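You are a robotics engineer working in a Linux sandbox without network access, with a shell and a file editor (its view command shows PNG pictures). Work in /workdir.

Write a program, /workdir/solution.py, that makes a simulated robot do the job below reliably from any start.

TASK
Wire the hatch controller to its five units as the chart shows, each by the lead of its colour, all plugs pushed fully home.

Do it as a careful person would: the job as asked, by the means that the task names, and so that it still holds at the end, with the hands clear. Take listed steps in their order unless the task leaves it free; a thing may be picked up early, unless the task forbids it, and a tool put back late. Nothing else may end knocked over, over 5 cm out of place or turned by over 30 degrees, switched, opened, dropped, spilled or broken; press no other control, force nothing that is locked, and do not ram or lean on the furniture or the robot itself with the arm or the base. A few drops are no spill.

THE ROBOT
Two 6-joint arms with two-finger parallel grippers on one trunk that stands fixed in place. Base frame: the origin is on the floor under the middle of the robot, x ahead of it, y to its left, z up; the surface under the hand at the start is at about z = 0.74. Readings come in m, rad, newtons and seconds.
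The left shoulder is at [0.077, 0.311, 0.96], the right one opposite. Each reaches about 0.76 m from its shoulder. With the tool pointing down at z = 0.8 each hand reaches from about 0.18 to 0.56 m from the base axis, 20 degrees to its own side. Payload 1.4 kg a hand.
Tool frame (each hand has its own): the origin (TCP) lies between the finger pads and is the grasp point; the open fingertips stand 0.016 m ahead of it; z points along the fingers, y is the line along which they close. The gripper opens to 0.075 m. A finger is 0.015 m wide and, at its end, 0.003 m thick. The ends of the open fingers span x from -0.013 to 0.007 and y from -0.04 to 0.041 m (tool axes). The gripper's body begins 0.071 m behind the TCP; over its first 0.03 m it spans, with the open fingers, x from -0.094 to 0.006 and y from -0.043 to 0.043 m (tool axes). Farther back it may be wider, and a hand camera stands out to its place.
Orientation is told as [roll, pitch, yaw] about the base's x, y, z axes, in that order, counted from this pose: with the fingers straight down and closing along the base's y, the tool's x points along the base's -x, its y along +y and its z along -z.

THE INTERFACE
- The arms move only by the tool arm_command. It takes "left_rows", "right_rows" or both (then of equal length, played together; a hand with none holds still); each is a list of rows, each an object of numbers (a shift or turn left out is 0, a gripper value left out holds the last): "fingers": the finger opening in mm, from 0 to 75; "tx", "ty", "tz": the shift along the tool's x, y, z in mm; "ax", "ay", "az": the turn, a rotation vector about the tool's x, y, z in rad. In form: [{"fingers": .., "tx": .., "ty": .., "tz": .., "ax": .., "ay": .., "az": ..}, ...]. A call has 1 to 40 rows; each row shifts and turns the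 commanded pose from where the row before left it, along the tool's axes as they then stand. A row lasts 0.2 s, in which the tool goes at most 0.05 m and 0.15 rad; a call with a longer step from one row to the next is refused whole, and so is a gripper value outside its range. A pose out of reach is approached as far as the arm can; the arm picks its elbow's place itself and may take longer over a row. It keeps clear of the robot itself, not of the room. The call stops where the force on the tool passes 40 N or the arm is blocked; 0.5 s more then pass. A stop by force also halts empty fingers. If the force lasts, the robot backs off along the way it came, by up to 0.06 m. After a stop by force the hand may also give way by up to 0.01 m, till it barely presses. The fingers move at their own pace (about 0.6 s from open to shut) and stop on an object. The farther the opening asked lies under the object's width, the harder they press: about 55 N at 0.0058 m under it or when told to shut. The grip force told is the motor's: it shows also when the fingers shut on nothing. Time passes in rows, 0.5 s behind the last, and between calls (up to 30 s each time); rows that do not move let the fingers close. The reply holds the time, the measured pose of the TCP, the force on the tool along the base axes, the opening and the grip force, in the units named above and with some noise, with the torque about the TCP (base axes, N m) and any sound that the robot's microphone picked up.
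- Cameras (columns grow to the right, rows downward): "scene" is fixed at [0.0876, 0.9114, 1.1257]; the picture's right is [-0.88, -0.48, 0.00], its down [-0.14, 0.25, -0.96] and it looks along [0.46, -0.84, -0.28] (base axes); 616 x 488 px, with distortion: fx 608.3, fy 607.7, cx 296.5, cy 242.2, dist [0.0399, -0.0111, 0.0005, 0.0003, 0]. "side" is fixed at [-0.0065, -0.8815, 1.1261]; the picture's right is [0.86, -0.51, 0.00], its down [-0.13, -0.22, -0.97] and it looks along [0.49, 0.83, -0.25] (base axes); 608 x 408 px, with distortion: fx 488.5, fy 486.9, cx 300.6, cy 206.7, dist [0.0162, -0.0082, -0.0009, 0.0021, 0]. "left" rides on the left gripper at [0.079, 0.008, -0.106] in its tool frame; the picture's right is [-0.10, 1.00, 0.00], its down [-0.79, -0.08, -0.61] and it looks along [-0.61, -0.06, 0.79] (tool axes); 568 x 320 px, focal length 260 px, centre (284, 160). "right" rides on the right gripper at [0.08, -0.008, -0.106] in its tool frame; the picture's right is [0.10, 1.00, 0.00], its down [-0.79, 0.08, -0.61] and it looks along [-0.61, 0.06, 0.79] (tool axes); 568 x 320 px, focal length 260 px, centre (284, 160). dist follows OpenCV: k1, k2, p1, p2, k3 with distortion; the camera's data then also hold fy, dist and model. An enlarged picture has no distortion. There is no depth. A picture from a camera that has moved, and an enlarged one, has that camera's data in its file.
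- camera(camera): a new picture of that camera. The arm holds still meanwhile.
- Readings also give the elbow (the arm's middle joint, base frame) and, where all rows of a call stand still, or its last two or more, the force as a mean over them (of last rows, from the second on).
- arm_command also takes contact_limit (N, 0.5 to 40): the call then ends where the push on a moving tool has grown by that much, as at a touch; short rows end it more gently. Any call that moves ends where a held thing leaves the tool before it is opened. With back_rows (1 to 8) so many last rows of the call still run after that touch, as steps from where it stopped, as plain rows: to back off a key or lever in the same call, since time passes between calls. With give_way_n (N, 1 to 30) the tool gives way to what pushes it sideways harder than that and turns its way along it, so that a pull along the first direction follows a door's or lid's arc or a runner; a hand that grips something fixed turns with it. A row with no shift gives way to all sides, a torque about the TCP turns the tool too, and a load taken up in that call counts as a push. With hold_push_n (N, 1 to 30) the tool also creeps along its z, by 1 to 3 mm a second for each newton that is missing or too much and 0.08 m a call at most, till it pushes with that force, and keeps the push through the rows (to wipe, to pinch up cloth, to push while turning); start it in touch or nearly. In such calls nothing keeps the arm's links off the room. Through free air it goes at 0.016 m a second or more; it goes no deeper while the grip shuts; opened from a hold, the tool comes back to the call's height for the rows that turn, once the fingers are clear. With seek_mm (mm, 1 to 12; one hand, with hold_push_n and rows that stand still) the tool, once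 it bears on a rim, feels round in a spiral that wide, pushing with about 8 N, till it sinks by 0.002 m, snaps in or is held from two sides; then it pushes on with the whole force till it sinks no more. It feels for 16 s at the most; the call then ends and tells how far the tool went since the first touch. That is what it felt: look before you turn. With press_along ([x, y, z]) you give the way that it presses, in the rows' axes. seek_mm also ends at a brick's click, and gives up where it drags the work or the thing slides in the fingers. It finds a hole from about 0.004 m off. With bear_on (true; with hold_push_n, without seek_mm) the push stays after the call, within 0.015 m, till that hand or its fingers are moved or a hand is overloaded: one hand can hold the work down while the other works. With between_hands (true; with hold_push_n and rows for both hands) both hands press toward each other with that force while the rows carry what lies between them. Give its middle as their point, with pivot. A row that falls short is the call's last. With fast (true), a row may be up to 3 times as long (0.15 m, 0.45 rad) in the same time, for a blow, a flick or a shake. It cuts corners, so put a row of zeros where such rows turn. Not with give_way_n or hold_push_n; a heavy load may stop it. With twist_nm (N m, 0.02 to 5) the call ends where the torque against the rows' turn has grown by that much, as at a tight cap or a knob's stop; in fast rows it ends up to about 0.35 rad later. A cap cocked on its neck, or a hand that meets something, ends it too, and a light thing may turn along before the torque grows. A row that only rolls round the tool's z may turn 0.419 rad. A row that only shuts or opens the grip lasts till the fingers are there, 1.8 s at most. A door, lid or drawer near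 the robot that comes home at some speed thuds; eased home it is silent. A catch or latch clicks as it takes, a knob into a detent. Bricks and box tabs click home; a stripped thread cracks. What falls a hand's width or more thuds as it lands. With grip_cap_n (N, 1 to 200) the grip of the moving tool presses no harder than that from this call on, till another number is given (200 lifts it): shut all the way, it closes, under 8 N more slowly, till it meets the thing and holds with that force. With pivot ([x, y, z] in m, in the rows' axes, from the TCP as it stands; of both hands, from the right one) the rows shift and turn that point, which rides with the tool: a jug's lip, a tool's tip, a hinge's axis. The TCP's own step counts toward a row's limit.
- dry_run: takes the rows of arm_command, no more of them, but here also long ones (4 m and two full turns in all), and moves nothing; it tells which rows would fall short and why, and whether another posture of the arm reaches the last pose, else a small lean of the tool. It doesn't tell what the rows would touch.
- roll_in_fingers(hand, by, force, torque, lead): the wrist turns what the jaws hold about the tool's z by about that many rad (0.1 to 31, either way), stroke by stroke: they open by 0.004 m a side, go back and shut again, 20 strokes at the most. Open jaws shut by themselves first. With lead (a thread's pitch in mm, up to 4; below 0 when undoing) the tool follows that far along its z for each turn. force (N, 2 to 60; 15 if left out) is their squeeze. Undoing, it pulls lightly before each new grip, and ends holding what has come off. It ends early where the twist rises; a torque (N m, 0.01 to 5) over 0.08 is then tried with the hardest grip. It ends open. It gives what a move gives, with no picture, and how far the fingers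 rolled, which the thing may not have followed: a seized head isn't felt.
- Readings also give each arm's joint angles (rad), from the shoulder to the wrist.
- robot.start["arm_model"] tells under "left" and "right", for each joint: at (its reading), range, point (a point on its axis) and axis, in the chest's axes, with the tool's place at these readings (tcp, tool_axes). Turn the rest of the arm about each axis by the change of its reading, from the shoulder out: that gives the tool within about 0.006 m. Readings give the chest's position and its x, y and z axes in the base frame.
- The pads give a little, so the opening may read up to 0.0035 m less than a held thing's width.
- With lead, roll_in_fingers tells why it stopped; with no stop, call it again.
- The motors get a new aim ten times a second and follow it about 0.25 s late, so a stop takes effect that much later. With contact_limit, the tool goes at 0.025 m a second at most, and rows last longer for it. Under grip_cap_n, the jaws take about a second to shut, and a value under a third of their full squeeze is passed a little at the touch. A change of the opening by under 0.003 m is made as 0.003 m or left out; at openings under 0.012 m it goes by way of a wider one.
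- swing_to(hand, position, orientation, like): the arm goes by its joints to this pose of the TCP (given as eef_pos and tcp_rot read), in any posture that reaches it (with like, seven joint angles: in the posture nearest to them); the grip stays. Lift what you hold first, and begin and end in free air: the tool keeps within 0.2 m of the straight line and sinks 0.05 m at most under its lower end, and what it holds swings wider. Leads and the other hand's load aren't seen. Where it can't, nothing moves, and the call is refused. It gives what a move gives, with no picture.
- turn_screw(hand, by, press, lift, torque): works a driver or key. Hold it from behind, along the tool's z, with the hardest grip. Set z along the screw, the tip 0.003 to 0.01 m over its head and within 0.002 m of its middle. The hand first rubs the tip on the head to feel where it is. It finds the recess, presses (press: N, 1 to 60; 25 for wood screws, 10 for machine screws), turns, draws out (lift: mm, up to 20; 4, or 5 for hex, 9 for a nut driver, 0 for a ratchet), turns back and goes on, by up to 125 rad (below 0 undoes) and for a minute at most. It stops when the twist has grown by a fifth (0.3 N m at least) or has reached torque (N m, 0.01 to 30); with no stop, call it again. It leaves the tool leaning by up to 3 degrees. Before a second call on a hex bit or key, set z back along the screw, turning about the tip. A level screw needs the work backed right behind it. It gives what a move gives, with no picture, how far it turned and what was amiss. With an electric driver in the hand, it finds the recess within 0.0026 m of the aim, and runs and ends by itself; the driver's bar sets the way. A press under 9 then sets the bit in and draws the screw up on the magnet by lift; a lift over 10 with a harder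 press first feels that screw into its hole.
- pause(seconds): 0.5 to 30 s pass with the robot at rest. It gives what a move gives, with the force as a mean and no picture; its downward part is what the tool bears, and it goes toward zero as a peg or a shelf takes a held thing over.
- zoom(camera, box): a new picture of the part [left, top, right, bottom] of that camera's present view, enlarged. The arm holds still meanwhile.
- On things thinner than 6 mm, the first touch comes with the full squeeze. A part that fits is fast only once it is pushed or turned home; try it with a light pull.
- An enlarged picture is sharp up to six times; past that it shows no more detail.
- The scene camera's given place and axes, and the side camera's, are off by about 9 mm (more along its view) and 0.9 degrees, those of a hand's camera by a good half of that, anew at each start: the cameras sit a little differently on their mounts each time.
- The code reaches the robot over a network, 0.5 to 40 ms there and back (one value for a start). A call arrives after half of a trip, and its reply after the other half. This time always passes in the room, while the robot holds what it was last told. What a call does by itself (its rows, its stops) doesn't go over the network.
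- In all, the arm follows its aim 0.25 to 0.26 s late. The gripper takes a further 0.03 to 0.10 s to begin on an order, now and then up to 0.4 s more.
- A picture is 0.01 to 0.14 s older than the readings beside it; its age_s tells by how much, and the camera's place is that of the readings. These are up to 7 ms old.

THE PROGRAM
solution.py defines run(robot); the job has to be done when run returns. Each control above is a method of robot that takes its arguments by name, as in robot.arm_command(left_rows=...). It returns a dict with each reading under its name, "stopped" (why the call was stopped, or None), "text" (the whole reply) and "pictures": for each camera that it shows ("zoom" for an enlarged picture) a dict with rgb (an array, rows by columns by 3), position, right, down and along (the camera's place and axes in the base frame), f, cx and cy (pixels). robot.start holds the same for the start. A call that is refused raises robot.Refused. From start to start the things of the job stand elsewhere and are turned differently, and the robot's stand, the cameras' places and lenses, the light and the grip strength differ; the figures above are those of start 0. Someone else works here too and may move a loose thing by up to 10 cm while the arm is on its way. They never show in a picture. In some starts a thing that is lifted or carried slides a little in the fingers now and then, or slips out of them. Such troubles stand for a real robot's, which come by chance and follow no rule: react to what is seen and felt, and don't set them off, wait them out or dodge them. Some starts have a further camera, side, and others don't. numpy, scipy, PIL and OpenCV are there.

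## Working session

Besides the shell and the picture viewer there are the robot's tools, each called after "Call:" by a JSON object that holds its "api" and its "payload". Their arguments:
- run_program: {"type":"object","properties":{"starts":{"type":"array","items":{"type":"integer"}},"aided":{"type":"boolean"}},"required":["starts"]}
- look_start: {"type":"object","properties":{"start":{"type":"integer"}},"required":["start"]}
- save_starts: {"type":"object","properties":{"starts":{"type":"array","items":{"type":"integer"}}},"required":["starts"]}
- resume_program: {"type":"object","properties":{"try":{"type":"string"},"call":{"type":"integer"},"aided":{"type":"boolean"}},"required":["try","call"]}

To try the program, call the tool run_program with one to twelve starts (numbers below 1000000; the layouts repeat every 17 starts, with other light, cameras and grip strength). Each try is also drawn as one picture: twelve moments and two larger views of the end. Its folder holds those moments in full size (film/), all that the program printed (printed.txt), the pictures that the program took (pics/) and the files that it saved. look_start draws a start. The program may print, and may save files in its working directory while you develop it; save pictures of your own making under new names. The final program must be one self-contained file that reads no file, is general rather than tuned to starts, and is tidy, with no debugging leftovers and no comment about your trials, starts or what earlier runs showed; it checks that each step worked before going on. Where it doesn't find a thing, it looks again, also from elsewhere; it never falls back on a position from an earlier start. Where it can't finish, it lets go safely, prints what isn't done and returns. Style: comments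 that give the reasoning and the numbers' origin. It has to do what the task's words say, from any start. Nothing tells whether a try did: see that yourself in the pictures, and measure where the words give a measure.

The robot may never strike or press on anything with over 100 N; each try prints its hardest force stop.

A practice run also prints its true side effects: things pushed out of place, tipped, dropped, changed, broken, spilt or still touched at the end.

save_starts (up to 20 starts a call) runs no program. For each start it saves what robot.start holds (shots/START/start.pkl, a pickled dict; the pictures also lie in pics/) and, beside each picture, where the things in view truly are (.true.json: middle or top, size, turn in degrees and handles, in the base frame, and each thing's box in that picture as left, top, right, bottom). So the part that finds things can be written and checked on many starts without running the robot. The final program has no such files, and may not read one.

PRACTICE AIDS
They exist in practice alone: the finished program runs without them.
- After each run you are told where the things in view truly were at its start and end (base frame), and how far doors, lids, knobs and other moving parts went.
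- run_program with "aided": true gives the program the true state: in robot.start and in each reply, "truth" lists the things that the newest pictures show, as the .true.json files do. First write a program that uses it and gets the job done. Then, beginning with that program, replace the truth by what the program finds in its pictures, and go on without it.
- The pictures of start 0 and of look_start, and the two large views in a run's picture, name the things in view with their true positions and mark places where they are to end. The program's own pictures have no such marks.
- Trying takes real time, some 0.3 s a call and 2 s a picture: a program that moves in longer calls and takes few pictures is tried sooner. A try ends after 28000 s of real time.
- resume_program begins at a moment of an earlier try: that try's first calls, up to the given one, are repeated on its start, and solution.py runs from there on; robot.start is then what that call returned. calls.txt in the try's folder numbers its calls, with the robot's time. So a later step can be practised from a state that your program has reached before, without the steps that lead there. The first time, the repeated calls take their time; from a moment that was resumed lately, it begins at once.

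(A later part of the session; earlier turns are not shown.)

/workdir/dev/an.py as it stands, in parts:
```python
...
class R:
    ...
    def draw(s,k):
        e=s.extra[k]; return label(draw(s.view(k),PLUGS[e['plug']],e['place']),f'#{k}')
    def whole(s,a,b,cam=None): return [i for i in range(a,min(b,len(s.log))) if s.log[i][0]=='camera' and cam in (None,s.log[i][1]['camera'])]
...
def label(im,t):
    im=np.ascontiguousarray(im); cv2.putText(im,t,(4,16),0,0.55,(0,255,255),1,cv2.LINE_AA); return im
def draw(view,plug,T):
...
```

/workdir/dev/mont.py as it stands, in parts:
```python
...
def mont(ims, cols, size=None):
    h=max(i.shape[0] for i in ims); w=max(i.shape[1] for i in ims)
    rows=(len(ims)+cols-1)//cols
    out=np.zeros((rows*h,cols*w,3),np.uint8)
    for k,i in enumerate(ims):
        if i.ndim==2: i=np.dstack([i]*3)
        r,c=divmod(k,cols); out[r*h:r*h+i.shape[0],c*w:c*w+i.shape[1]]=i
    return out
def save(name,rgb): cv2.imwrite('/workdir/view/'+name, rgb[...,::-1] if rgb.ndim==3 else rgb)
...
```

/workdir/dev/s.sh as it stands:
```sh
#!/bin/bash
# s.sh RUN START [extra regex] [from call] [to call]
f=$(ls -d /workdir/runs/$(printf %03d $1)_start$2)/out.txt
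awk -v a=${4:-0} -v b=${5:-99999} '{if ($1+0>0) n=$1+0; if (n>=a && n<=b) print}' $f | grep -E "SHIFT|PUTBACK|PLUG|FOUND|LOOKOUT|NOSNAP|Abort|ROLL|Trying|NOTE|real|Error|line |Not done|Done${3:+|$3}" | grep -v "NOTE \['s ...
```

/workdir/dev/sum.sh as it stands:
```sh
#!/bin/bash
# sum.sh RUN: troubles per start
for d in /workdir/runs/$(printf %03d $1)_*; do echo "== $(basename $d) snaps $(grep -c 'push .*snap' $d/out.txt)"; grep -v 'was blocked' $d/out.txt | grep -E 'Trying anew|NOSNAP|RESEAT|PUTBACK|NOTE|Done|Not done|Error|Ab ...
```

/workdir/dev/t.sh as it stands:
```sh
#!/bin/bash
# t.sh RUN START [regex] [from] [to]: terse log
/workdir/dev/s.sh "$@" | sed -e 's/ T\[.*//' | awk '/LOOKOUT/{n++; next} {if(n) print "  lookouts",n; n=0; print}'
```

```bash
cd /workdir && dev/sum.sh 23; sed -n 1,200p dev/an.py
```

```text
== 023_start102 snaps 10
== 023_start103 snaps 10
774 Trying anew: the fingers get no clean hold of the red plug.
== 023_start104 snaps 10
661 Trying anew: a pose is out of reach.
682 Trying anew: a pose is out of reach.
== 023_start105 snaps 10
== 023_start106 snaps 10
== 023_start107 snaps 10
== 023_start108 snaps 10
647 Trying anew: a pose is out of reach.
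== 023_start109 snaps 10
813 Trying anew: the fingers get no clean hold of the red plug.
== 023_start110 snaps 10
== 023_start111 snaps 11
 302   211 NOSNAP 24 -3.55  
 623   492 NOTE ['heard: pop'] 
644 Trying anew: the fingers get no clean hold of the red plug.
 839   668 RESEAT port 4 1.13 
 851   683 NOSNAP 24 0.69  
 856   687 NOSNAP 28 0.87  
 861   691 NOSNAP 32 0.89  
 870   700 RESEAT SCREEN 3.24 
 882   714 NOSNAP 24 0.24  
 887   718 NOSNAP 28 0.08  
 892   722 NOSNAP 32 -0.05  
935 Trying anew: the fingers get no clean hold of the yellow plug.
1056   863 RESEAT port 4 2.94 
1066   875 NOSNAP 24 -1.29  
1071   879 NOSNAP 28 -1.35  
1076   883 NOSNAP 32 -1.33  
== 023_start112 snaps 10
501 Trying anew: the fingers get no clean hold of the yellow plug.
630 Trying anew: the fingers get no clean hold of the red plug.
 839   647 RESEAT SCREEN 3.38 
 849   659 NOSNAP 24 0.13  
 854   663 NOSNAP 28 0.12  
 859   667 NOSNAP 32 0.12  
== 023_start113 snaps 10
import sys,time,os; sys.path.insert(0,'/workdir/dev')
from mont import *; import lib; from lib import *; from mont import run
lib.trace=lambda *a,**k:None
def six(T): return np.r_[T[:3, 3] / MM, turn_vector(T[:3, :3]) / DEG]
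lib.six=six; lib.truth=lambda *a:''; lib.checkpoint=lambda *a:None; lib.where=lambda *a:''; lib.show=lambda *a:''
np.set_printoptions(precision=2,suppress=True,linewidth=220)
class R:
    def __init__(s,n,st):
        s.dir=glob.glob(f'/workdir/runs/{n:03d}_*start{st}')[0]; s.start,s.log=pickle.load(open(s.dir+'/log.pkl','rb')); s.extra=pickle.load(open(s.dir+'/extra.pkl','rb'))
        s.ch={c:Chain(s.start,c) for c in SIDES}
    def shot(s,i):
        p=dict(list(s.log[i][2]['pictures'].values())[0]); p['rgb']=cv2.imdecode(p['rgb'],1); return Shot(p)
    def im(s,i,g=1.3): return np.ascontiguousarray((s.shot(i).rgb[::-1,::-1]*g).clip(0,255).astype(np.uint8))
    def view(s,k):
        e=s.extra[k]; return View(s.shot(e['call']),e['camera'],cv2.imdecode(e['hidden'],0),e['table'])
    def draw(s,k):
        e=s.extra[k]; return label(draw(s.view(k),PLUGS[e['plug']],e['place']),f'#{k}')
    def whole(s,a,b,cam=None): return [i for i in range(a,min(b,len(s.log))) if s.log[i][0]=='camera' and cam in (None,s.log[i][1]['camera'])]
    def T(s,i,c):
        o=s.log[i][2]; return pose(o[c+'_eef_pos'],Rotation.from_euler('xyz',o[c+'_tcp_rot']).as_matrix()@FINGERS_DOWN)
    def q(s,i,c): return np.array(s.log[i][2][c+'_joint angles'])[Chain.JOINTS]
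    def prev(s,i): return max(j for j in range(i) if 'left_eef_pos' in s.log[j][2])
    def truth(s,i,name):
        return [(np.array(t['centre']),round((t['yaw']+270)%360-180),t.get('tilt')) for t in s.log[i][2].get('truth',[]) if t['name']==name+' plug']
def rowsT(rows):
    T=np.eye(4); out=[]
    for r in rows: T=T@pose(np.array([r['tx'],r['ty'],r['tz']])*MM,turn(np.array([r['ax'],r['ay'],r['az']]))); out.append(T)
    return out
def label(im,t):
    im=np.ascontiguousarray(im); cv2.putText(im,t,(4,16),0,0.55,(0,255,255),1,cv2.LINE_AA); return im
def draw(view,plug,T):
    im=(view.shot.rgb*1.3).clip(0,255).astype(np.uint8)
    cs,_=cv2.findContours(view.hidden,cv2.RETR_LIST,cv2.CHAIN_APPROX_SIMPLE); cv2.drawContours(im,cs,-1,(150,0,150),1)
    if T is not None:
        p,n,e,_=find_edges(plug,T,view,0.6)
        for u in view.pixels(carry(T,outline(plug,T,view)[0])): cv2.circle(im,tuple(int(a) for a in np.round(u*16)),10,(0,255,255),-1,shift=4)
        for u in e: cv2.circle(im,tuple(int(a) for a in np.round(u*16)),10,(255,0,255),-1,shift=4)
        u=view.pixels(carry(T,[plug.nose,0,0])); cv2.circle(im,tuple(int(a) for a in u),2,(255,255,0),-1)
    return im[::-1,::-1]
class FakeR:
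    class Refused(Exception): pass
    def __init__(s,start): s.start=start
def restore(r,call=None):
    S=pickle.load(open(r.dir+'/states.pkl','rb')); k=max(c for c in S if call is None or c<=call); s=pickle.loads(S[k])
    job=Job(FakeR(r.start)); c=job.cal; c.values=s['values']; c.fingertips=s['fingertips']
    for side,q,op,marks,play in s['looks']:
        L=Look(side,q,op); L.marks=marks; L.play=play; c.looks.append(L)
    job.table.chart=s['chart'] if isinstance(s['chart'],tuple) else (s['chart'],110); job.table.home=s['home']
    for a,d in zip(job.arms,s['arms']): a.__dict__.update(d)
    return job
def at(job,plug,d,u,h): return level_pose(job.table.spot(d*MM,u*MM,plug.height/2),h*DEG)@pose(-plug.middle)
def where(job, T): return '(d%d u%d %d°)' % (*(np.array(job.table.across(carry(T, (-0.014, 0, 0)))) / MM), heading(T) / DEG)
def show(h): return '%s%d b%d' % ('B' if h.backward else 'F', round(h.tilt / DEG), round(h.back/MM))
def ortho(r,call,job=None,u0=-420,u1=420,d0=-10,d1=300,s=1.5):
    """top view from the last two overlooks before call"""
    job=job or restore(r,call); T=job.table
    u,d=np.meshgrid(np.arange(u0,u1,s),np.arange(d0,d1,s)); P=T.spot(d*MM,u*MM,3*MM); out=np.zeros(u.shape+(3,)); best=np.zeros(u.shape)
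    for c in SIDES:
        i=[i for i in r.whole(0,call,c) if all(r.log[i+j][0]=='zoom' for j in range(1,5)) and abs(np.diff(r.log[i+1][1]['box'][::2])-568/1.8)<2][-1]
        L=Look(c,r.q(r.prev(i),c),0)
        for j in range(1,5):
            v=T.view(L,r.shot(i+j),[]); px=v.pixels(P); w=v.clear(px)*v.scale(P); m=w>best
            out[m]=sample(v.shot.rgb,px)[m]; best[m]=w[m]
    im=(out*1.3).clip(0,255).astype(np.uint8)
    for x in range(-400,401,100):
        if u0<x<u1: im[::6,int((x-u0)/s)]=(255,255,255) if x==0 else (0,0,0)
    for y in (0,100,200): im[int((y-d0)/s),::6]=0
    return label(im,str(call))
```

```bash
cd /workdir && dev/t.sh 24 117 'FOUND|PLUG|SHIFT|gaps|Trying|width|hold|down|close|PUT|held' 560 860 | cut -c1-140
```

```text
 561 412 width -0.90 
 567 419 held yellow [-1.3 -0.14 0.35 -0.15 0.58 -0.73] 0.85 93 16.10 #53
 602 439 FOUND yellow (d126 u-187 97°)0.74 
 602 439 PLUG port 5 yellow right (d126 u-187 97°) F35 b16 
 606 445 close yellow 1.00 129 [ 3.48 2.44 0.49 0.88 -0.36 -0.05] #57
 606 445 hold F35 b16 {14: 0.2, 16: 0.19, 19: 0.19, 22: 0.2} 
 610 447 close yellow 1.00 115 [0. 0.83 0.28 1. 0.25 0.14] #58
 610 447 gaps 1.00 39.00 
 615 452 close yellow 0.43 55 [-6.09 -2.94 -2.08 -1.11 3.6 -7.01] #59
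 615 452 hold F35 b16 {14: 0.0, 16: 0.0, 19: 0.0, 22: 0.0} 
 619 454 close yellow 1.00 116 [-0.12 -2.73 -0.39 0.55 0.02 -0.06] #62
 619 454 gaps 19.00 39.00 
 620 456 down [ 1.53 -1.82 2.63] 
 622 459 down [ 0.49 -1.18 2.35] 
 624 462 down [0.18 2.52 0.38] 
 626 464 width -0.90 
 633 472 held yellow [ -2.32 0.11 0.18 -1.97 -21.09 0.51] 0.77 100 15.80 #63
 ! the yellow plug has slid too far in the fingers.
 633 472 PUTBACK (d57 u74 1°) -> (d75 u80 0°) 0.00 
 654 485 FOUND yellow (d57 u87 -23°)1.00 
 654 485 PLUG port 5 yellow right (d57 u87 -23°) F35 b16 
 658 490 close yellow 0.29 37 [-0.78 -1.48 1.28 1.45 -1.18 -0.11] #65
 658 490 hold F35 b16 {14: 0.0, 16: 0.0, 19: 0.0, 22: 0.0} 
 662 492 close yellow 0.42 47 [ 4.23 -1.85 -1.67 -0.63 2.01 -6.27] #67
 662 492 gaps 39.00 39.00 
 663 495 down [-0.75 -2.38 -1.05] 
 665 497 width 2.80 
 670 499 close yellow 0.51 61 [-12.38 -2.47 8.38 8.42 7. 0.01] #69
 670 499 hold F35 b19 {14: 0.0, 19: 0.0, 22: 0.0} 
 674 501 close yellow 0.42 46 [-3.59 -1.89 1.46 6.36 5.09 -5.2 ] #71
 674 501 gaps 39.00 39.00 
 675 504 down [-0.27 -0.44 -0.82] 
 677 506 width 2.80 
 682 508 close yellow 0.47 55 [-11.22 -1.48 6.48 7.39 8.48 -1.88] #73
 682 508 hold F35 b22 {14: 0.0, 22: 0.0} 
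 686 510 close yellow 0.32 36 [-9.76 -2.18 4.36 1.92 1.81 -5.04] #75
 686 510 gaps 39.00 39.00 
 687 513 down [-0.98 -1.07 -0.58] 
 689 515 width 2.80 
 694 517 close yellow 0.48 55 [-11.01 -1.51 6.79 7.35 8.5 -1.94] #77
 694 517 hold F35 b14 {14: 0.0} 
 698 520 close yellow 0.34 40 [ 1.38 -1.86 -0.61 -0.74 0.79 -5.83] #79
 699 522 down [-0.33 -0.93 -0.77] 
 701 524 width 2.80 
 706 527 close yellow 0.49 59 [-12.84 -1.73 8.6 8.56 8.79 -1.06] #81
 ! matmul: Input operand 1 has a mismatch in its core dimension 0, with gufunc signature (n?,k),(k,m?)->(n?,m?) (size 0 is different from 4)
 720 533 FOUND yellow (d60 u93 -25°)1.00 
 720 533 PLUG port 5 yellow right (d60 u93 -25°) F35 b16 
 724 537 close yellow 0.37 45 [ 1.78 -2.5 -0.98 -1.2 3.47 -6.38] #83
 724 537 hold F35 b16 {14: 0.0, 16: 0.0, 19: 0.0, 22: 0.0} 
 728 540 close yellow 0.38 42 [-3.3 -1.36 1.13 6.45 5.61 -5.09] #85
 728 540 gaps 39.00 39.00 
 729 542 down [-0.21 0.42 1.09] 
 731 544 width 2.60 
 736 546 close yellow 0.48 55 [-11.35 0.31 6.58 6.05 10.64 -0.32] #87
 736 546 hold F35 b19 {14: 0.0, 19: 0.0, 22: 0.0} 
 740 548 close yellow 0.40 44 [-3.13 -2.1 1.33 6.23 5.01 -5.17] #89
 740 548 gaps 39.00 39.00 
 741 551 down [-1.99 -1.62 -1.35] 
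 743 553 width 2.60 
 748 555 close yellow 0.48 56 [-10.78 -2.45 6.58 7.46 8.19 -2.81] #91
 748 555 hold F35 b22 {14: 0.0, 22: 0.0} 
 752 558 close yellow 0.45 49 [-2.92 -2.21 1.37 6.59 5.19 -5.55] #93
 752 558 gaps 39.00 39.00 
 753 560 down [-2.1 -2.53 -1. ] 
 755 563 down [-0.39 -1.32 -1.4 ] 
 757 565 width 2.80 
 762 568 close yellow 0.49 56 [-10.5 -1.68 6.42 7.79 8.19 -2.08] #95
 762 568 hold F35 b14 {14: 0.0} 
 766 570 close yellow 0.45 50 [-3.87 -1.93 1.37 6.52 5.7 -4.98] #97
 767 572 down [-0.83 -1.89 -1.26] 
 769 574 width 2.80 
 774 576 close yellow 0.53 63 [-12.61 -1.81 8.2 8.9 8.75 -1.01] #99
 ! matmul: Input operand 1 has a mismatch in its core dimension 0, with gufunc signature (n?,k),(k,m?)->(n?,m?) (size 0 is different from 4)
 788 583 FOUND yellow (d61 u95 -28°)1.00 
 788 583 SHIFT yellow right (d61 u95 -28°) -> (d90 u80 20°) 0.013 F10 b14 
 792 588 close yellow 0.46 58 [-10.68 -0.88 12.17 3.83 12.24 -1.41] #101
 792 588 hold F10 b23 {5: 0.0, 9: 0.0, 14: 0.0, 19: 0.0, 23: 0.0} 
 796 590 close yellow 0.52 64 [-9.69 -1. 9.24 5.81 11.28 -1.14] #103
 796 590 gaps 39.00 39.00 
 797 593 down [-1.69 -2.17 -1.73] 
 799 594 width -0.70 
 820 608 FOUND yellow (d63 u91 -19°)1.00 
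 820 608 PLUG port 5 yellow right (d63 u91 -19°) F35 b16 
 825 613 close yellow 0.27 34 [-1.23 -4.02 1.89 1.4 -0.92 -4.37] #106
 825 613 hold F35 b16 {14: 0.0, 16: 0.0, 19: 0.0, 22: 0.0} 
 829 616 close yellow 0.46 52 [-3.68 -1.76 1.28 6.83 5.46 -4.66] #108
 829 616 gaps 39.00 39.00 
 830 618 down [ 0.3 -0.42 0.16] 
 832 620 width 2.60 
 837 622 close yellow 0.51 60 [-9.97 -1.01 6.34 7.54 8.31 -1.21] #110
 837 622 hold F35 b19 {14: 0.0, 19: 0.0, 22: 0.0} 
 841 624 close yellow 0.50 56 [-3.51 -1.72 1.36 7.48 4.76 -4.74] #112
 841 624 gaps 39.00 39.00 
 842 627 down [-1.99 -1.06 -0.7 ] 
 844 629 width 2.60 
 849 631 close yellow 0.52 61 [-10.08 -1.39 6.17 7.09 7.71 -1.26] #114
 849 631 hold F35 b22 {14: 0.0, 22: 0.0} 
 853 633 close yellow 0.49 54 [-3.49 -1.8 1.4 7.47 4.75 -4.33] #116
 853 633 gaps 39.00 39.00 
 854 636 down [-0.72 -0.87 -1.79] 
 856 638 width 2.60 
```

```bash
cd /workdir && dev/t.sh 24 117 'FOUND|PLUG|SHIFT|Trying|width|hold|PUT|held|enter|push' 856 960 | cut -c1-140; cat dev/mont.py | head -30; dev/py <<'E'
r=R(24,117)
ims=[r.draw(k) for k in (63,65,66,67,68,70)]+[label(r.im(i),str(i)) for i in r.whole(628,664,'right')][:3]
save('a.png',mont(ims,3))
E
```

```text
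 856 638 width 2.60 
 861 640 hold F35 b14 {14: 0.0} 
 868 646 width -1.20 
 875 652 held yellow [ 2.09 0. -3.84 0.51 -2.65 -0.22] 0.77 86 15.80 #121
 888 661 enter port 5 [0. 0.] [-3.06 0.35 -0.58] [2.73 0.24 0.01] [ 7.57 -0.31 -0.03] 
 889 664 push 24 0.00 snap 
 910 673 FOUND red (d19 u467 155°)1.00 (d-5 u413 155°)1.00 
 910 673 SHIFT red right (d19 u467 155°) -> (d75 u-99 110°) 0.047 B0 b14 
 914 678 hold B0 b14 {5: 0.0, 9: 0.0, 14: 0.0, 19: 0.0, 23: 0.0} 
 920 684 width -1.60 
 944 714 FOUND red (d74 u-99 83°)1.00 (d127 u288 -88°)1.00 
 944 714 PLUG MOTOR red right (d74 u-99 83°) F35 b16 
 948 719 hold F35 b16 {14: 0.0, 16: 0.0, 19: 0.0, 22: 0.0} 
 955 725 width -1.80 
import pickle, numpy as np, cv2, json, glob
def load(i): return pickle.load(open(f'/workdir/shots/{i}/start.pkl','rb'))
def mont(ims, cols, size=None):
    h=max(i.shape[0] for i in ims); w=max(i.shape[1] for i in ims)
    rows=(len(ims)+cols-1)//cols
    out=np.zeros((rows*h,cols*w,3),np.uint8)
    for k,i in enumerate(ims):
        if i.ndim==2: i=np.dstack([i]*3)
        r,c=divmod(k,cols); out[r*h:r*h+i.shape[0],c*w:c*w+i.shape[1]]=i
    return out
def save(name,rgb): cv2.imwrite('/workdir/view/'+name, rgb[...,::-1] if rgb.ndim==3 else rgb)
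if __name__=='__main__':
    for a,rng in enumerate([range(0,6),range(6,12),range(12,17)]):
        save(f'scene{a}.png',mont([load(i)['pictures']['scene']['rgb'] for i in rng],3))
    for i in range(17):
        s=load(i)
        print(i,list(s['pictures']), s['pictures']['scene']['position'],s['pictures']['scene']['rgb'].shape, s['left_eef_pos'], s['pictures']['left']['f'], s['pictures']['left']['rgb'].shape, s['chest position'])
        seen={}
        for f in glob.glob(f'/workdir/shots/{i}/pics/*.true.json'):
            for t in json.load(open(f))['things']:
                seen[(t['name'],tuple(t['centre']))]=t
        for k in sorted(seen):
            t=seen[k]
            if 'lead' not in k[0]: print('   ',k,t.get('size'),t.get('yaw'),t.get('tilt'))
def run(n,st=None):
    d=sorted(glob.glob(f'/workdir/runs/{n:03d}_start'+('*' if st is None else str(st))))[0]
    return pickle.load(open(d+'/log.pkl','rb'))
def pics(log):
    out=[]
    for i,e in enumerate(log):
```

View /workdir/view/a.png

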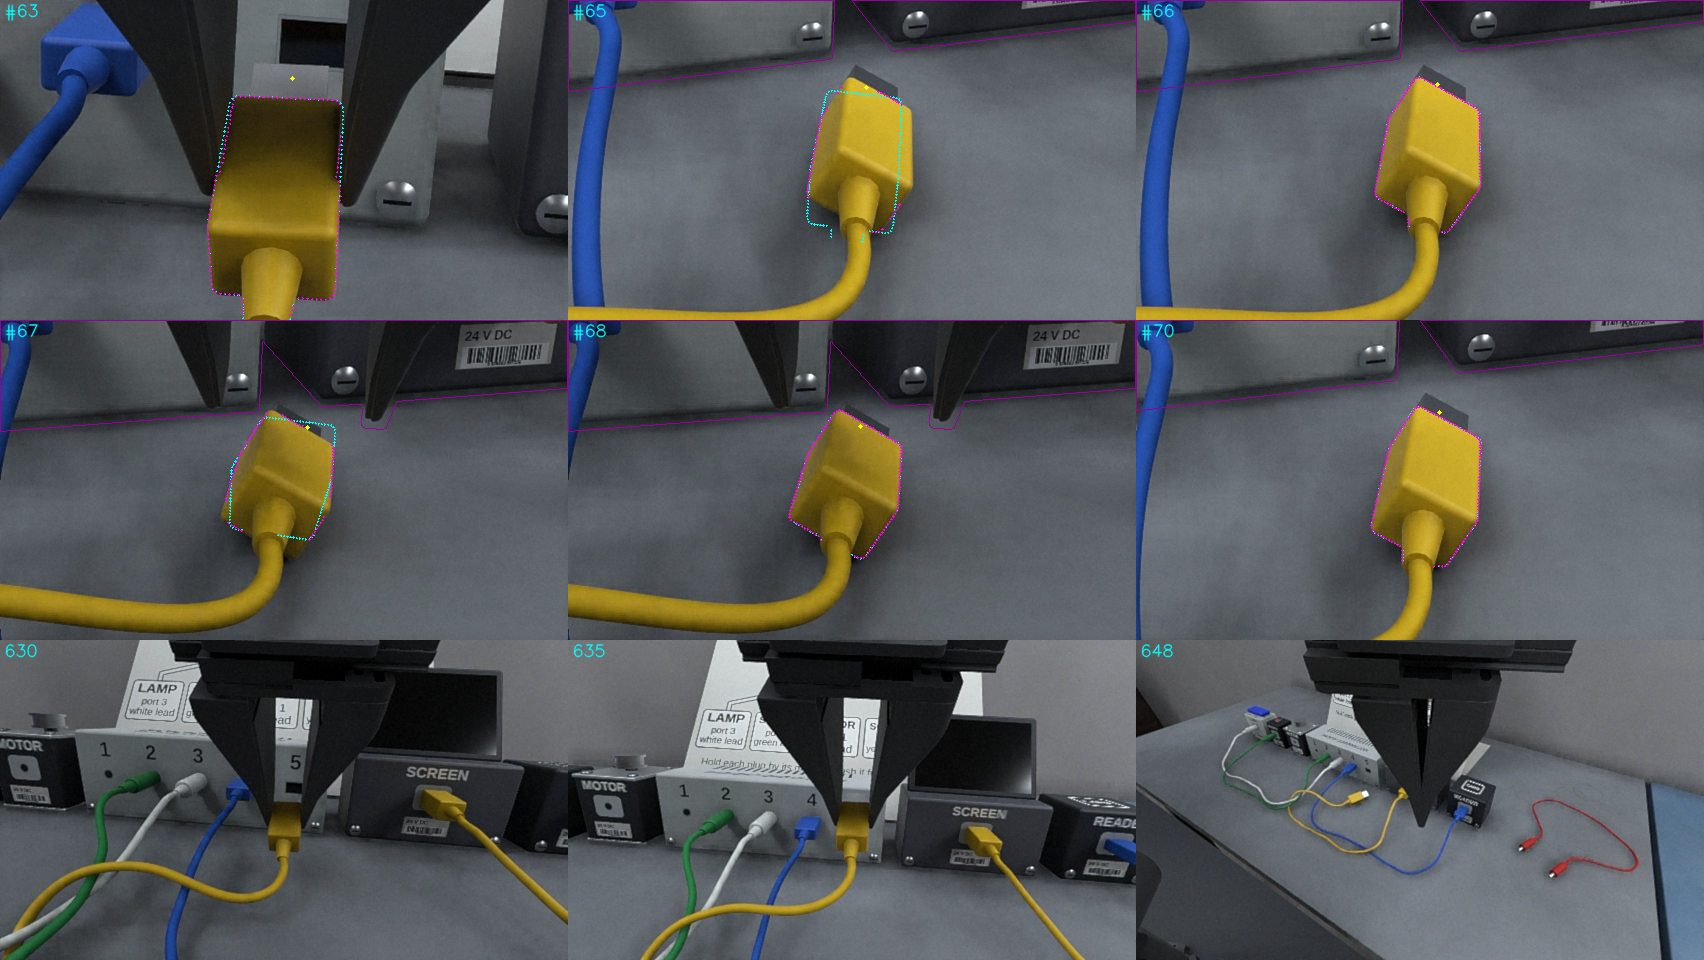

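```bash
cd /workdir && dev/t.sh 24 115 'FOUND|PLUG|SHIFT|gaps|Trying|width|down|PUT|held|seated|push|enter' 620 910 | cut -c1-120; echo; dev/t.sh 24 120 'FOUND|PLUG|SHIFT|gaps|Trying|width' 550 760 | cut -c1-120
```

```text
 628 454 enter SCREEN [0. 0.] [-2.52 0.05 1.21] [3.46 0.48 0.01] [7.64 0.39 0.03] 
 629 457 push 24 0.00 snap 
 635 460 seated SCREEN [-0.27 0.2 -0.22 0.14 -0.55 -0.83] 1.00 127 #73
 649 465 FOUND yellow (d160 u-219 113°)0.93 
 649 465 PLUG port 5 yellow right (d160 u-219 113°) F35 b16 
 656 475 gaps 39.00 1.00 
 ! the fingers get no clean hold of the yellow plug.
 675 490 FOUND yellow (d175 u-211 -61°)1.00 
 675 490 PLUG port 5 yellow left (d175 u-211 -61°) F35 b16 
 ! the fingers get no clean hold of the yellow plug.
 694 500 FOUND yellow (d174 u-207 118°)1.00 
 694 500 SHIFT yellow left (d174 u-207 118°) -> (d105 u80 20°) 0.012 B0 b14 
 702 506 gaps 39.00 23.00 
 703 508 down [-0.01 0.18 1.12] 
 705 510 width -0.90 
 724 527 FOUND yellow (d105 u82 14°)0.97 
 724 527 PLUG port 5 yellow right (d105 u82 14°) F35 b16 
 732 533 gaps 35.00 39.00 
 733 535 down [-1.04 0.46 0.06] 
 735 537 width -0.90 
 742 543 held yellow [-0.18 0.17 0.82 -0.04 -0.11 0.24] 0.85 94 16.10 #91
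 755 551 enter port 5 [0. 0.] [-2.6 -0.16 0.62] [ 2.9 -0.06 0.05] [ 8.33 -0.13 -0.08] 
 756 555 push 24 0.00 snap 
 762 558 seated port 5 [ 0.21 -0.01 -0.27 0.61 -0.38 -0.14] 1.00 128 #92
 777 564 FOUND red (d-71 u463 167°)1.00 (d-83 u404 167°)1.00 
 777 564 SHIFT red right (d-71 u463 167°) -> (d105 u-69 130°) 0.251 B20 b14 
 784 571 gaps 39.00 39.00 
 785 574 down [1.42 0.12 0.29] 
 787 575 width -1.50 
 811 605 FOUND red (d105 u-69 95°)0.96 (d104 u312 -89°)0.94 
 811 605 SHIFT red left (d105 u-69 95°) -> (d90 u-174 59°) 0.016 B10 b14 
 819 612 gaps 29.00 39.00 
 820 614 down [-0.03 -1.01 -0.08] 
 822 616 width -1.20 
 843 630 FOUND red (d89 u-171 80°)0.95 (d146 u271 -106°)1.00 
 843 630 PLUG MOTOR red left (d89 u-171 80°) F35 b16 skew-12 
 852 637 gaps 37.00 39.00 
 853 639 down [0.54 0.53 0.9 ] 
 855 641 width -1.50 
 861 648 held red [-0.36 0.09 1.52 -0.02 1.42 0.09] 0.70 55 11.50 #105
 874 657 enter MOTOR [0. 0.] [-1.87 0.12 1.14] [ 1.39 -0.07 0.08] [ 4.53 -0.04 -0.02] 
 875 660 push 24 0.00 snap 
 881 664 seated MOTOR [-2.13 0.41 -0.43 -0.17 0.96 -0.12] 1.00 103 #106
 886 668 down [-1.48 0.11 0.49] 
 888 670 width -1.50 
 891 674 NOSNAP 24 -2.17 
 896 677 NOSNAP 28 -2.20 
 901 682 NOSNAP 32 -2.17 
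 907 685 seated MOTOR [ 0.36 -0.07 -0.34 -0.07 1.52 -0.05] 1.00 103 #107

 577 414 FOUND yellow (d-182 u-356 -175°)0.92 (d-188 u-297 -175°)0.95 
 577 414 SHIFT yellow left (d-182 u-356 -175°) -> (d105 u155 -130°) 0.15 B28 b14 skew12 
 ! the fingers get no clean hold of the yellow plug.
 595 428 FOUND yellow (d-185 u-357 -175°)1.00 (d-187 u-297 -175°)0.95 
 595 428 SHIFT yellow left (d-185 u-357 -175°) -> (d105 u140 -130°) 0.168 B28 b14 skew-12 
 602 436 gaps 39.00 39.00 
 605 440 width -0.70 
 630 474 FOUND yellow (d156 u-233 84°)1.00 (d93 u140 -73°)0.98 
 630 474 PLUG SCREEN yellow left (d93 u140 -73°) F35 b16 
 638 483 gaps 39.00 39.00 
 643 490 width -1.40 
 683 519 FOUND yellow (d166 u-214 109°)1.00 
 683 519 PLUG port 5 yellow left (d166 u-214 109°) F35 b16 skew-12 
 692 528 gaps 39.00 7.00 
 ! a pose is out of reach.
 706 538 FOUND yellow (d166 u-219 110°)1.00 
 706 538 PLUG port 5 yellow left (d166 u-219 110°) F35 b16 skew-12 
 715 546 gaps 39.00 7.00 
 ! a pose is out of reach.
 729 556 FOUND yellow (d166 u-221 110°)1.00 
 729 556 SHIFT yellow left (d166 u-221 110°) -> (d90 u80 20°) 0.013 F10 b14 
 736 566 gaps 39.00 11.00 
 743 578 width -1.00 
```

```bash
cd /workdir && cat parts/40_plugs.py
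```

```text
# ---------------------------------------------------------------- plugs
# A plug's frame: the origin in the middle of the grip's front face, x along the nose, z up.

class Plug:
    """The shape of a lead's two plugs. Sizes are given in mm, as measured in close-ups."""

    def __init__(self, colour, section, nose_section, nose):
        grip, edge, boot = 28.0, 1.5, 10.0   # the grip's length and edge radius, the boot's length
        self.colour, self.round = colour, len(section) == 1
        self.width, self.height = section[0] * MM, section[-1] * MM
        self.nose, self.grip, self.boot = nose * MM, grip * MM, boot * MM
        self.middle = np.array([-self.grip / 2, 0, 0])
        angles = (np.arange(32) + 0.5) * 2 * np.pi / 32
        circle = np.c_[np.cos(angles), np.sin(angles)]
        rings = []
        for bend in np.linspace(0, np.pi / 2, 4):
            across, back = edge * np.cos(bend), edge * (1 - np.sin(bend))
            if self.round:   # a sharp front edge and a rounded rear one
                ring = circle * (section[0] / 2 - edge + across)
                rings += [(0, ring), (back - grip, ring)]
            else:
                ring = np.sign(circle) * (np.array(section) / 2 - edge) + circle * across
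                rings += [(-back, ring), (back - grip, ring)]
        cone = [(-grip, circle * 7.7 / 2), (-grip - boot, circle * 5.6 / 2)]
        pin = [(x, (circle if self.round else np.sign(circle)) * nose_section / 2) for x in (0, nose)]
        self.parts = [np.vstack([np.c_[np.full(32, x), ring] for x, ring in part]) * MM
                      for part in (rings, cone, pin)]


PLUGS = {p.colour: p for p in (
    Plug("white", (13,), (5.5,), 10), Plug("red", (13,), (5.5,), 10), Plug("green", (12,), (3.5,), 14),
    Plug("blue", (17, 10), (12, 4.5), 9), Plug("yellow", (17, 14), (11.8, 7.8), 13))}


def tint(rgb, colour):
    """How much of a lead's colour pixels hold. It is 0 for grey, except for the white lead."""
    r, g, b = np.moveaxis(rgb, -1, 0)
    if colour == "red":
        return r - 1.35 * g + 0.35 * b - np.maximum(b - g, 0)
    if colour == "green":
        return g - np.maximum(r, b)
    if colour == "blue":
        return b - np.maximum(r, g)
    if colour == "yellow":
        return np.minimum(r, g) - b
    return np.minimum(np.minimum(r, g), b)


def purity(rgb, colour):
    """0 for grey to 1 for a coloured lead, in light or shade. 15 keeps the grain of dark parts out."""
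    return np.clip(tint(rgb, colour) / (rgb.max(axis=-1) + 15) / 0.3 - 0.33, 0, 1)


class View:
    """A shot with its camera's pose, freed of its colour cast, and what is hidden in it."""

    def __init__(self, shot, camera, hidden, table):
        self.shot, self.camera, self.hidden, self.table = shot, camera, hidden, table
        cast = np.median((shot.rgb[::4, ::4] + 1.0) / (shot.grey[::4, ::4, None] + 1), axis=(0, 1))
        self.rgb = blur((shot.rgb / np.clip(cast, 0.85, 1.15)).astype(np.float32), 0.7)

    def pixels(self, points):
        return self.shot.pixels(carry(inverse(self.camera), points))

    def scale(self, point):
        """Pixels per mm at a point."""
        return self.shot.f * MM / np.maximum(carry(inverse(self.camera), point)[..., 2], 0.03)

    def pick(self, image, pixels):
        columns, rows = np.moveaxis(np.clip(np.round(pixels), 0, self.shot.size - 1).astype(int), -1, 0)
        return image[rows, columns]

    def clear(self, pixels):
        return self.shot.shows(pixels) & (self.pick(self.hidden, pixels) == 0)

    def at_height(self, pixels, height):
        """Where the rays through pixels come down to a height; far off for rays that don't."""
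        rays = self.shot.rays(pixels) @ self.camera[:3, :3].T
        return self.camera[:3, 3] + rays * ((height - self.camera[2, 3]) / np.minimum(rays[..., 2:], -0.02))

    @cached_property
    def table_scale(self):
        pixels = np.stack(np.meshgrid(*map(np.arange, self.shot.size)), axis=-1)
        return self.scale(self.at_height(pixels, self.table)).astype(np.float32)

    @cached_property
    def whiteness(self):
        """How many times lighter each pixel is than the median over 60 mm round it."""
        scale = np.clip(np.median(self.table_scale), 0.5, 10)
        shrink = max(1, int(2 * scale))
        small, hidden = self.shot.grey[::shrink, ::shrink].astype(np.uint8), self.hidden[::shrink, ::shrink] > 0
        small[hidden] = 0 if hidden.all() else np.percentile(small[~hidden], 60)
        ground = cv2.resize(cv2.medianBlur(small, 2 * int(30 * scale / shrink) + 1), self.shot.size.tolist())
        return tint(self.rgb, "white") / np.maximum(ground, 1)

    def lead(self, colour, least_white=1.12):
        """The pixels of a lead's colour. The default takes in a white lead's shaded side, and some lit table too."""
        mask = self.whiteness > least_white if colour == "white" else purity(self.rgb, colour) > 0.5
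        return (mask & (self.hidden == 0)).astype(np.uint8)


def outline(plug, place, view):
    """Points (plug frame) 0.7 mm apart on the outline of grip and boot, with normals in the picture."""
    scale = view.scale(place[:3, 3])
    projected = [view.pixels(carry(place, part)).astype(np.float32) for part in plug.parts]
    loops = [cv2.convexHull(p, returnPoints=False).ravel() for p in projected]
    loops = [np.r_[loop, loop[0]] for loop in loops]
    sides = [np.diff(p[loop], axis=0) for p, loop in zip(projected, loops)]
    outward = [s[:, ::-1] * (1, -1) / (norm(s)[:, None] + 1e-9) for s in sides]
    nose_in_front = carry(inverse(place), view.camera[:3, 3])[0] > 0
    points, normals = [], []
    for i in (0, 1):
        run = np.r_[0, np.cumsum(norm(sides[i]) + 1e-9)]
        at = np.linspace(0, run[-1], int(min(run[-1] / (0.7 * scale), 300)), endpoint=False)
        on = np.column_stack([np.interp(at, run, plug.parts[i][loops[i], k]) for k in range(3)])
        pixels = view.pixels(carry(place, on))
        keep = on[:, 0] > -plug.grip - plug.boot + 0.3 * MM   # the cable goes on from the boot's end
        for k in [1 - i, 2][:1 + nose_in_front]:
            beyond = np.einsum("ijk,jk->ij", pixels[:, None] - projected[k][loops[k][:-1]], outward[k])
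            keep &= beyond.max(axis=1) > 0.5 * scale
        points.append(on[keep])
        normals.append(outward[i][np.searchsorted(run, at, side="right") - 1][keep])
    return np.vstack(points), np.vstack(normals)


def colour_ends(profiles, colour):
    """Along rows of pixels that run outward: how steeply the lead's colour falls, and where it truly ends."""
    level = tint(profiles, colour)
    border = np.zeros(level.shape, bool)
    if colour == "white":   # its shaded side is no lighter than the table, only than its shadow
        border[:, 3:-3] = level[:, 1:-5] > 1.12 * level[:, 6:]
    else:
        inside = purity(profiles, colour) > 0.5
        border[:, 3:-3] = inside[:, 1:-5] & ~inside[:, 6:]
    return -np.gradient(level, axis=1), border


def any_contrast(profiles, colour):
    """As colour_ends, for a held plug, which the gripper's shade makes almost black in part."""
    change = 50 * norm(np.gradient(np.log(profiles + 15), axis=1))
    border = np.zeros(change.shape, bool)
    border[:, 3:-3] = (colour == "white") | (purity(profiles[:, 6:], colour) < 0.5)
    return change, border


def find_edges(plug, place, view, reach, edge_test=colour_ends):
    """The plug's edges within reach mm of its expected outline.

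    Gives outline points, their normals, the pixels found, and how many points were in view.
    """
    scale = view.scale(place[:3, 3])
    points, normals = outline(plug, place, view)
    pixels = view.pixels(carry(place, points))
    shown = view.clear(pixels) & view.clear(pixels + 3 * normals)
    points, normals, pixels = points[shown], normals[shown], pixels[shown]
    if not len(points):
        return points, normals, pixels, 0
    half = int(reach * scale) + 4
    steps = np.arange(-half, half + 1.0)
    fall, border = edge_test(sample(view.rgb, pixels[:, None] + steps[:, None] * normals[:, None]), plug.colour)
    merit = fall * border / (1 + (steps / half) ** 2)
    rows, best = np.arange(len(points)), np.clip(merit.argmax(axis=1), 1, 2 * half - 1)
    shift = peak_shift(fall[rows, best - 1], fall[rows, best], fall[rows, best + 1])
    found = merit[rows, best] > 1.0
    edges = pixels + (steps[best] + np.clip(shift, -1, 1))[:, None] * normals
    return points[found], normals[found], edges[found], len(points)


def fit_plug(plug, guess, view, doubt, reaches=(3, 2, 1, 0.6), edge_test=colour_ends):
    """Fit the plug's outline to its edges in a view.

    doubt holds the guess's standard deviations along and about the axes that it would have unrolled.
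    Gives the pose, the share of the outline in view that agrees with it, and that part's count.
    """
    place, agree, shown = guess, 0, 0
    scaled = np.kron(np.eye(2), (inverse(unrolled(guess)) @ guess)[:3, :3]) / np.array(doubt)[:, None]
    prior = scaled.T @ scaled
    for reach in reaches:
        points, normals, found, shown = find_edges(plug, place, view, reach, edge_test)
        for _ in range(3):
            scale, relative, off = view.scale(place[:3, 3]), inverse(view.camera) @ place, inverse(guess) @ place
            seen = carry(relative, points)
            miss = np.sum((view.shot.pixels(seen) - found) * normals, axis=1)
            by_seen = np.c_[normals, -np.sum(normals * seen[:, :2], axis=1) / seen[:, 2]]
            by_point = by_seen * view.shot.f / seen[:, 2:] @ relative[:3, :3]
            jac = np.c_[by_point, np.cross(points, by_point)]
            sigma = np.hypot(0.6, 0.12 * scale)
            weight = sigma ** -2 / (1 + (miss / max(sigma, 0.25 * reach * scale)) ** 2) ** 2
            slope = prior @ np.r_[off[:3, 3], turn_vector(off[:3, :3])] + jac.T @ (miss * weight)
            step = -np.linalg.solve(prior + jac.T @ (jac * weight[:, None]), slope)
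            place, agree = place @ pose(step[:3], turn(step[3:])), int(np.sum(np.abs(miss) < 2 * sigma))
    return place, agree / max(shown, 1), agree


def thick_spots(view, plug):
    """Places on the table where the lead's colour is wider than a cable: maybe its plugs."""
    # Cables are at most 6 mm thick, grips at least 10 mm; a white one loses a third in the shade.
    least, scale = 3.4 if plug.colour == "white" else 4.2, view.table_scale
    radius = cv2.distanceTransform(view.lead(plug.colour), cv2.DIST_L2, 0) / scale
    cores = ((radius - 0.3 / scale > least) & (scale > 0.5)).astype(np.uint8)
    count, labels, _, middles = cv2.connectedComponentsWithStats(cores)
    spots = []
    for label in range(1, count):
        core = labels == label
        if radius[core].max() < 18 and 8 < np.sum(scale[core] ** -2) < 1500:
            spots.append(view.at_height(middles[label], view.table + plug.height / 2))
    return spots


def match_plug(view, plug, spot, lean):
    """The poses with a lean near a spot whose outlines lie best on edges that fall outward, best first."""
    scale = view.scale(spot)   # the search works at one sample per mm
    if plug.colour == "white":
        signal = 2.5 * np.log(tint(view.rgb, "white") + 10)
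    else:
        signal = purity(view.rgb, plug.colour)
    half, slack = 45, 12
    middle = view.pixels(spot)
    places = middle + np.stack(np.meshgrid(*[np.arange(-half - slack, half + slack + 1)] * 2), -1) * scale
    patch = blur(sample(blur(signal, 0.5 * scale), places), 0.7)
    fall = -np.stack(np.gradient(patch)[::-1], axis=-1) * view.clear(places)[..., None]
    fall = (fall / (norm(fall)[..., None] + 0.08)).astype(np.float32)
    matches = []
    for yaw in np.arange(0, 360, 10) * DEG:
        place = level_pose(spot, yaw) @ pose(axes=turn(lean)) @ pose(-plug.middle)
        points, normals = outline(plug, place, view)
        cells = np.round(half + (view.pixels(carry(place, points)) - middle) / scale)
        columns, rows = np.clip(cells, 0, 2 * half).astype(int).T
        pattern = np.zeros((2 * half + 1, 2 * half + 1, 2), np.float32)
        np.add.at(pattern, (rows, columns), normals / len(points))
        score = cv2.matchTemplate(fall, pattern, cv2.TM_CCORR)
        row, col = np.unravel_index(score.argmax(), score.shape)
        found = view.at_height(middle + (np.array([col, row]) - slack) * scale, spot[2])
        matches.append((float(score[row, col]), pose(found - spot) @ place))
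    peaks = [m for i, m in enumerate(matches) if m[0] >= max(matches[i - 1][0], matches[i - 35][0])]
    return sorted(peaks, key=lambda m: -m[0])


# Doubt of a lying plug's pose: free on the table, but only a cable under it can raise or tip it.
LYING = (20 * MM, 20 * MM, 2 * MM, 1.5 * DEG, 2 * DEG, 12 * DEG)
# From afar its size in the picture tells too little of its height, so it is taken to lie flat.
FLAT = (20 * MM, 20 * MM, 0.2 * MM, 0.5 * DEG, 0.5 * DEG, 12 * DEG)
# A twisted cable can throw it on its side, and a stiff one can prop its tail up.
TUMBLED = (20 * MM, 20 * MM, 1.5 * MM, 15 * DEG, 6 * DEG, 12 * DEG)


def colour_misfit(plug, place, view):
    """The share of the boot that lacks the lead's colour, plus the share of the bare nose that has it."""
    grip = cv2.convexHull(view.pixels(carry(place, plug.parts[0])).astype(np.float32))
    along = np.linspace(0.1, 0.9, 9)[:, None] * (1, 0, 0)
    boot, nose = view.pixels(carry(place, [2 * plug.middle - along * plug.boot, along * plug.nose]))
    coloured = [purity(view.pick(view.rgb, pixels), plug.colour) > 0.5 for pixels in (boot, nose)]
    bare = np.array([cv2.pointPolygonTest(grip, pixel, True) < -2 for pixel in nose.tolist()])
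    bare |= carry(inverse(place), view.camera[:3, 3])[0] > 0
    return np.mean(view.clear(boot) & ~coloured[0]) + np.mean(view.clear(nose) & bare & coloured[1])


def fit_loose_plug(plug, guess, view, doubt, reaches=(3, 2, 1, 0.6)):
    """As fit_plug, but turned end for end if the colours say so: end on, the outline hardly tells."""
    fit = fit_plug(plug, guess, view, doubt, reaches)
    turned = fit[0] @ level_pose(2 * plug.middle, np.pi)
    if plug.colour != "white" and colour_misfit(plug, turned, view) < colour_misfit(plug, fit[0], view) - 0.4:
        return fit_plug(plug, turned, view, doubt)
    return fit


def recognise(view, plug, spot, doubt):
    """The pose of a plug that lies near a spot and the share of its outline that agrees; or None, 0."""
    def fits(middle, lean, doubt):
        return [fit_loose_plug(plug, guess, view, doubt)
                for score, guess in match_plug(view, plug, middle, lean)[:2] if score > 0.25]

    def best(candidates):
        return max(candidates, key=lambda fit: fit[1] * fit[2], default=(None, 0, 0))

    place, share, count = best(fits(spot, (0, 0, 0), doubt))
    flat = share  # trace
    if 0.2 < share < 0.85:
        tumbled = []
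        for roll, pitch in np.array([(0, 0), (0, 15), (0, 30)] + [(45, 0), (90, 0), (-45, 0)] * (not plug.round)) * DEG:
            height = max(plug.width / 2, (plug.nose + plug.grip / 2) * np.sin(pitch)) + 2 * MM
            tumbled += fits(view.at_height(view.pixels(spot), view.table + height), (roll, pitch, 0), TUMBLED)
        # With more freedom it has to fit better, and may not turn a fair flat fit end for end.
        if share > 0.45 and colour_misfit(plug, place, view) < 0.3:
            tumbled = [fit for fit in tumbled if fit[0][:3, 0] @ place[:3, 0] > 0]
        if best(tumbled)[1] > max(share + 0.1, 0.7 if plug.colour == "white" else 0.6):
            place, share, count = best(tumbled)
    trace("recognise", plug.colour, spot, flat, share, count, view=view, plug=plug, place=place, spot=spot)
    return (place, share) if share > 0.55 and count > 50 else (None, 0)
```

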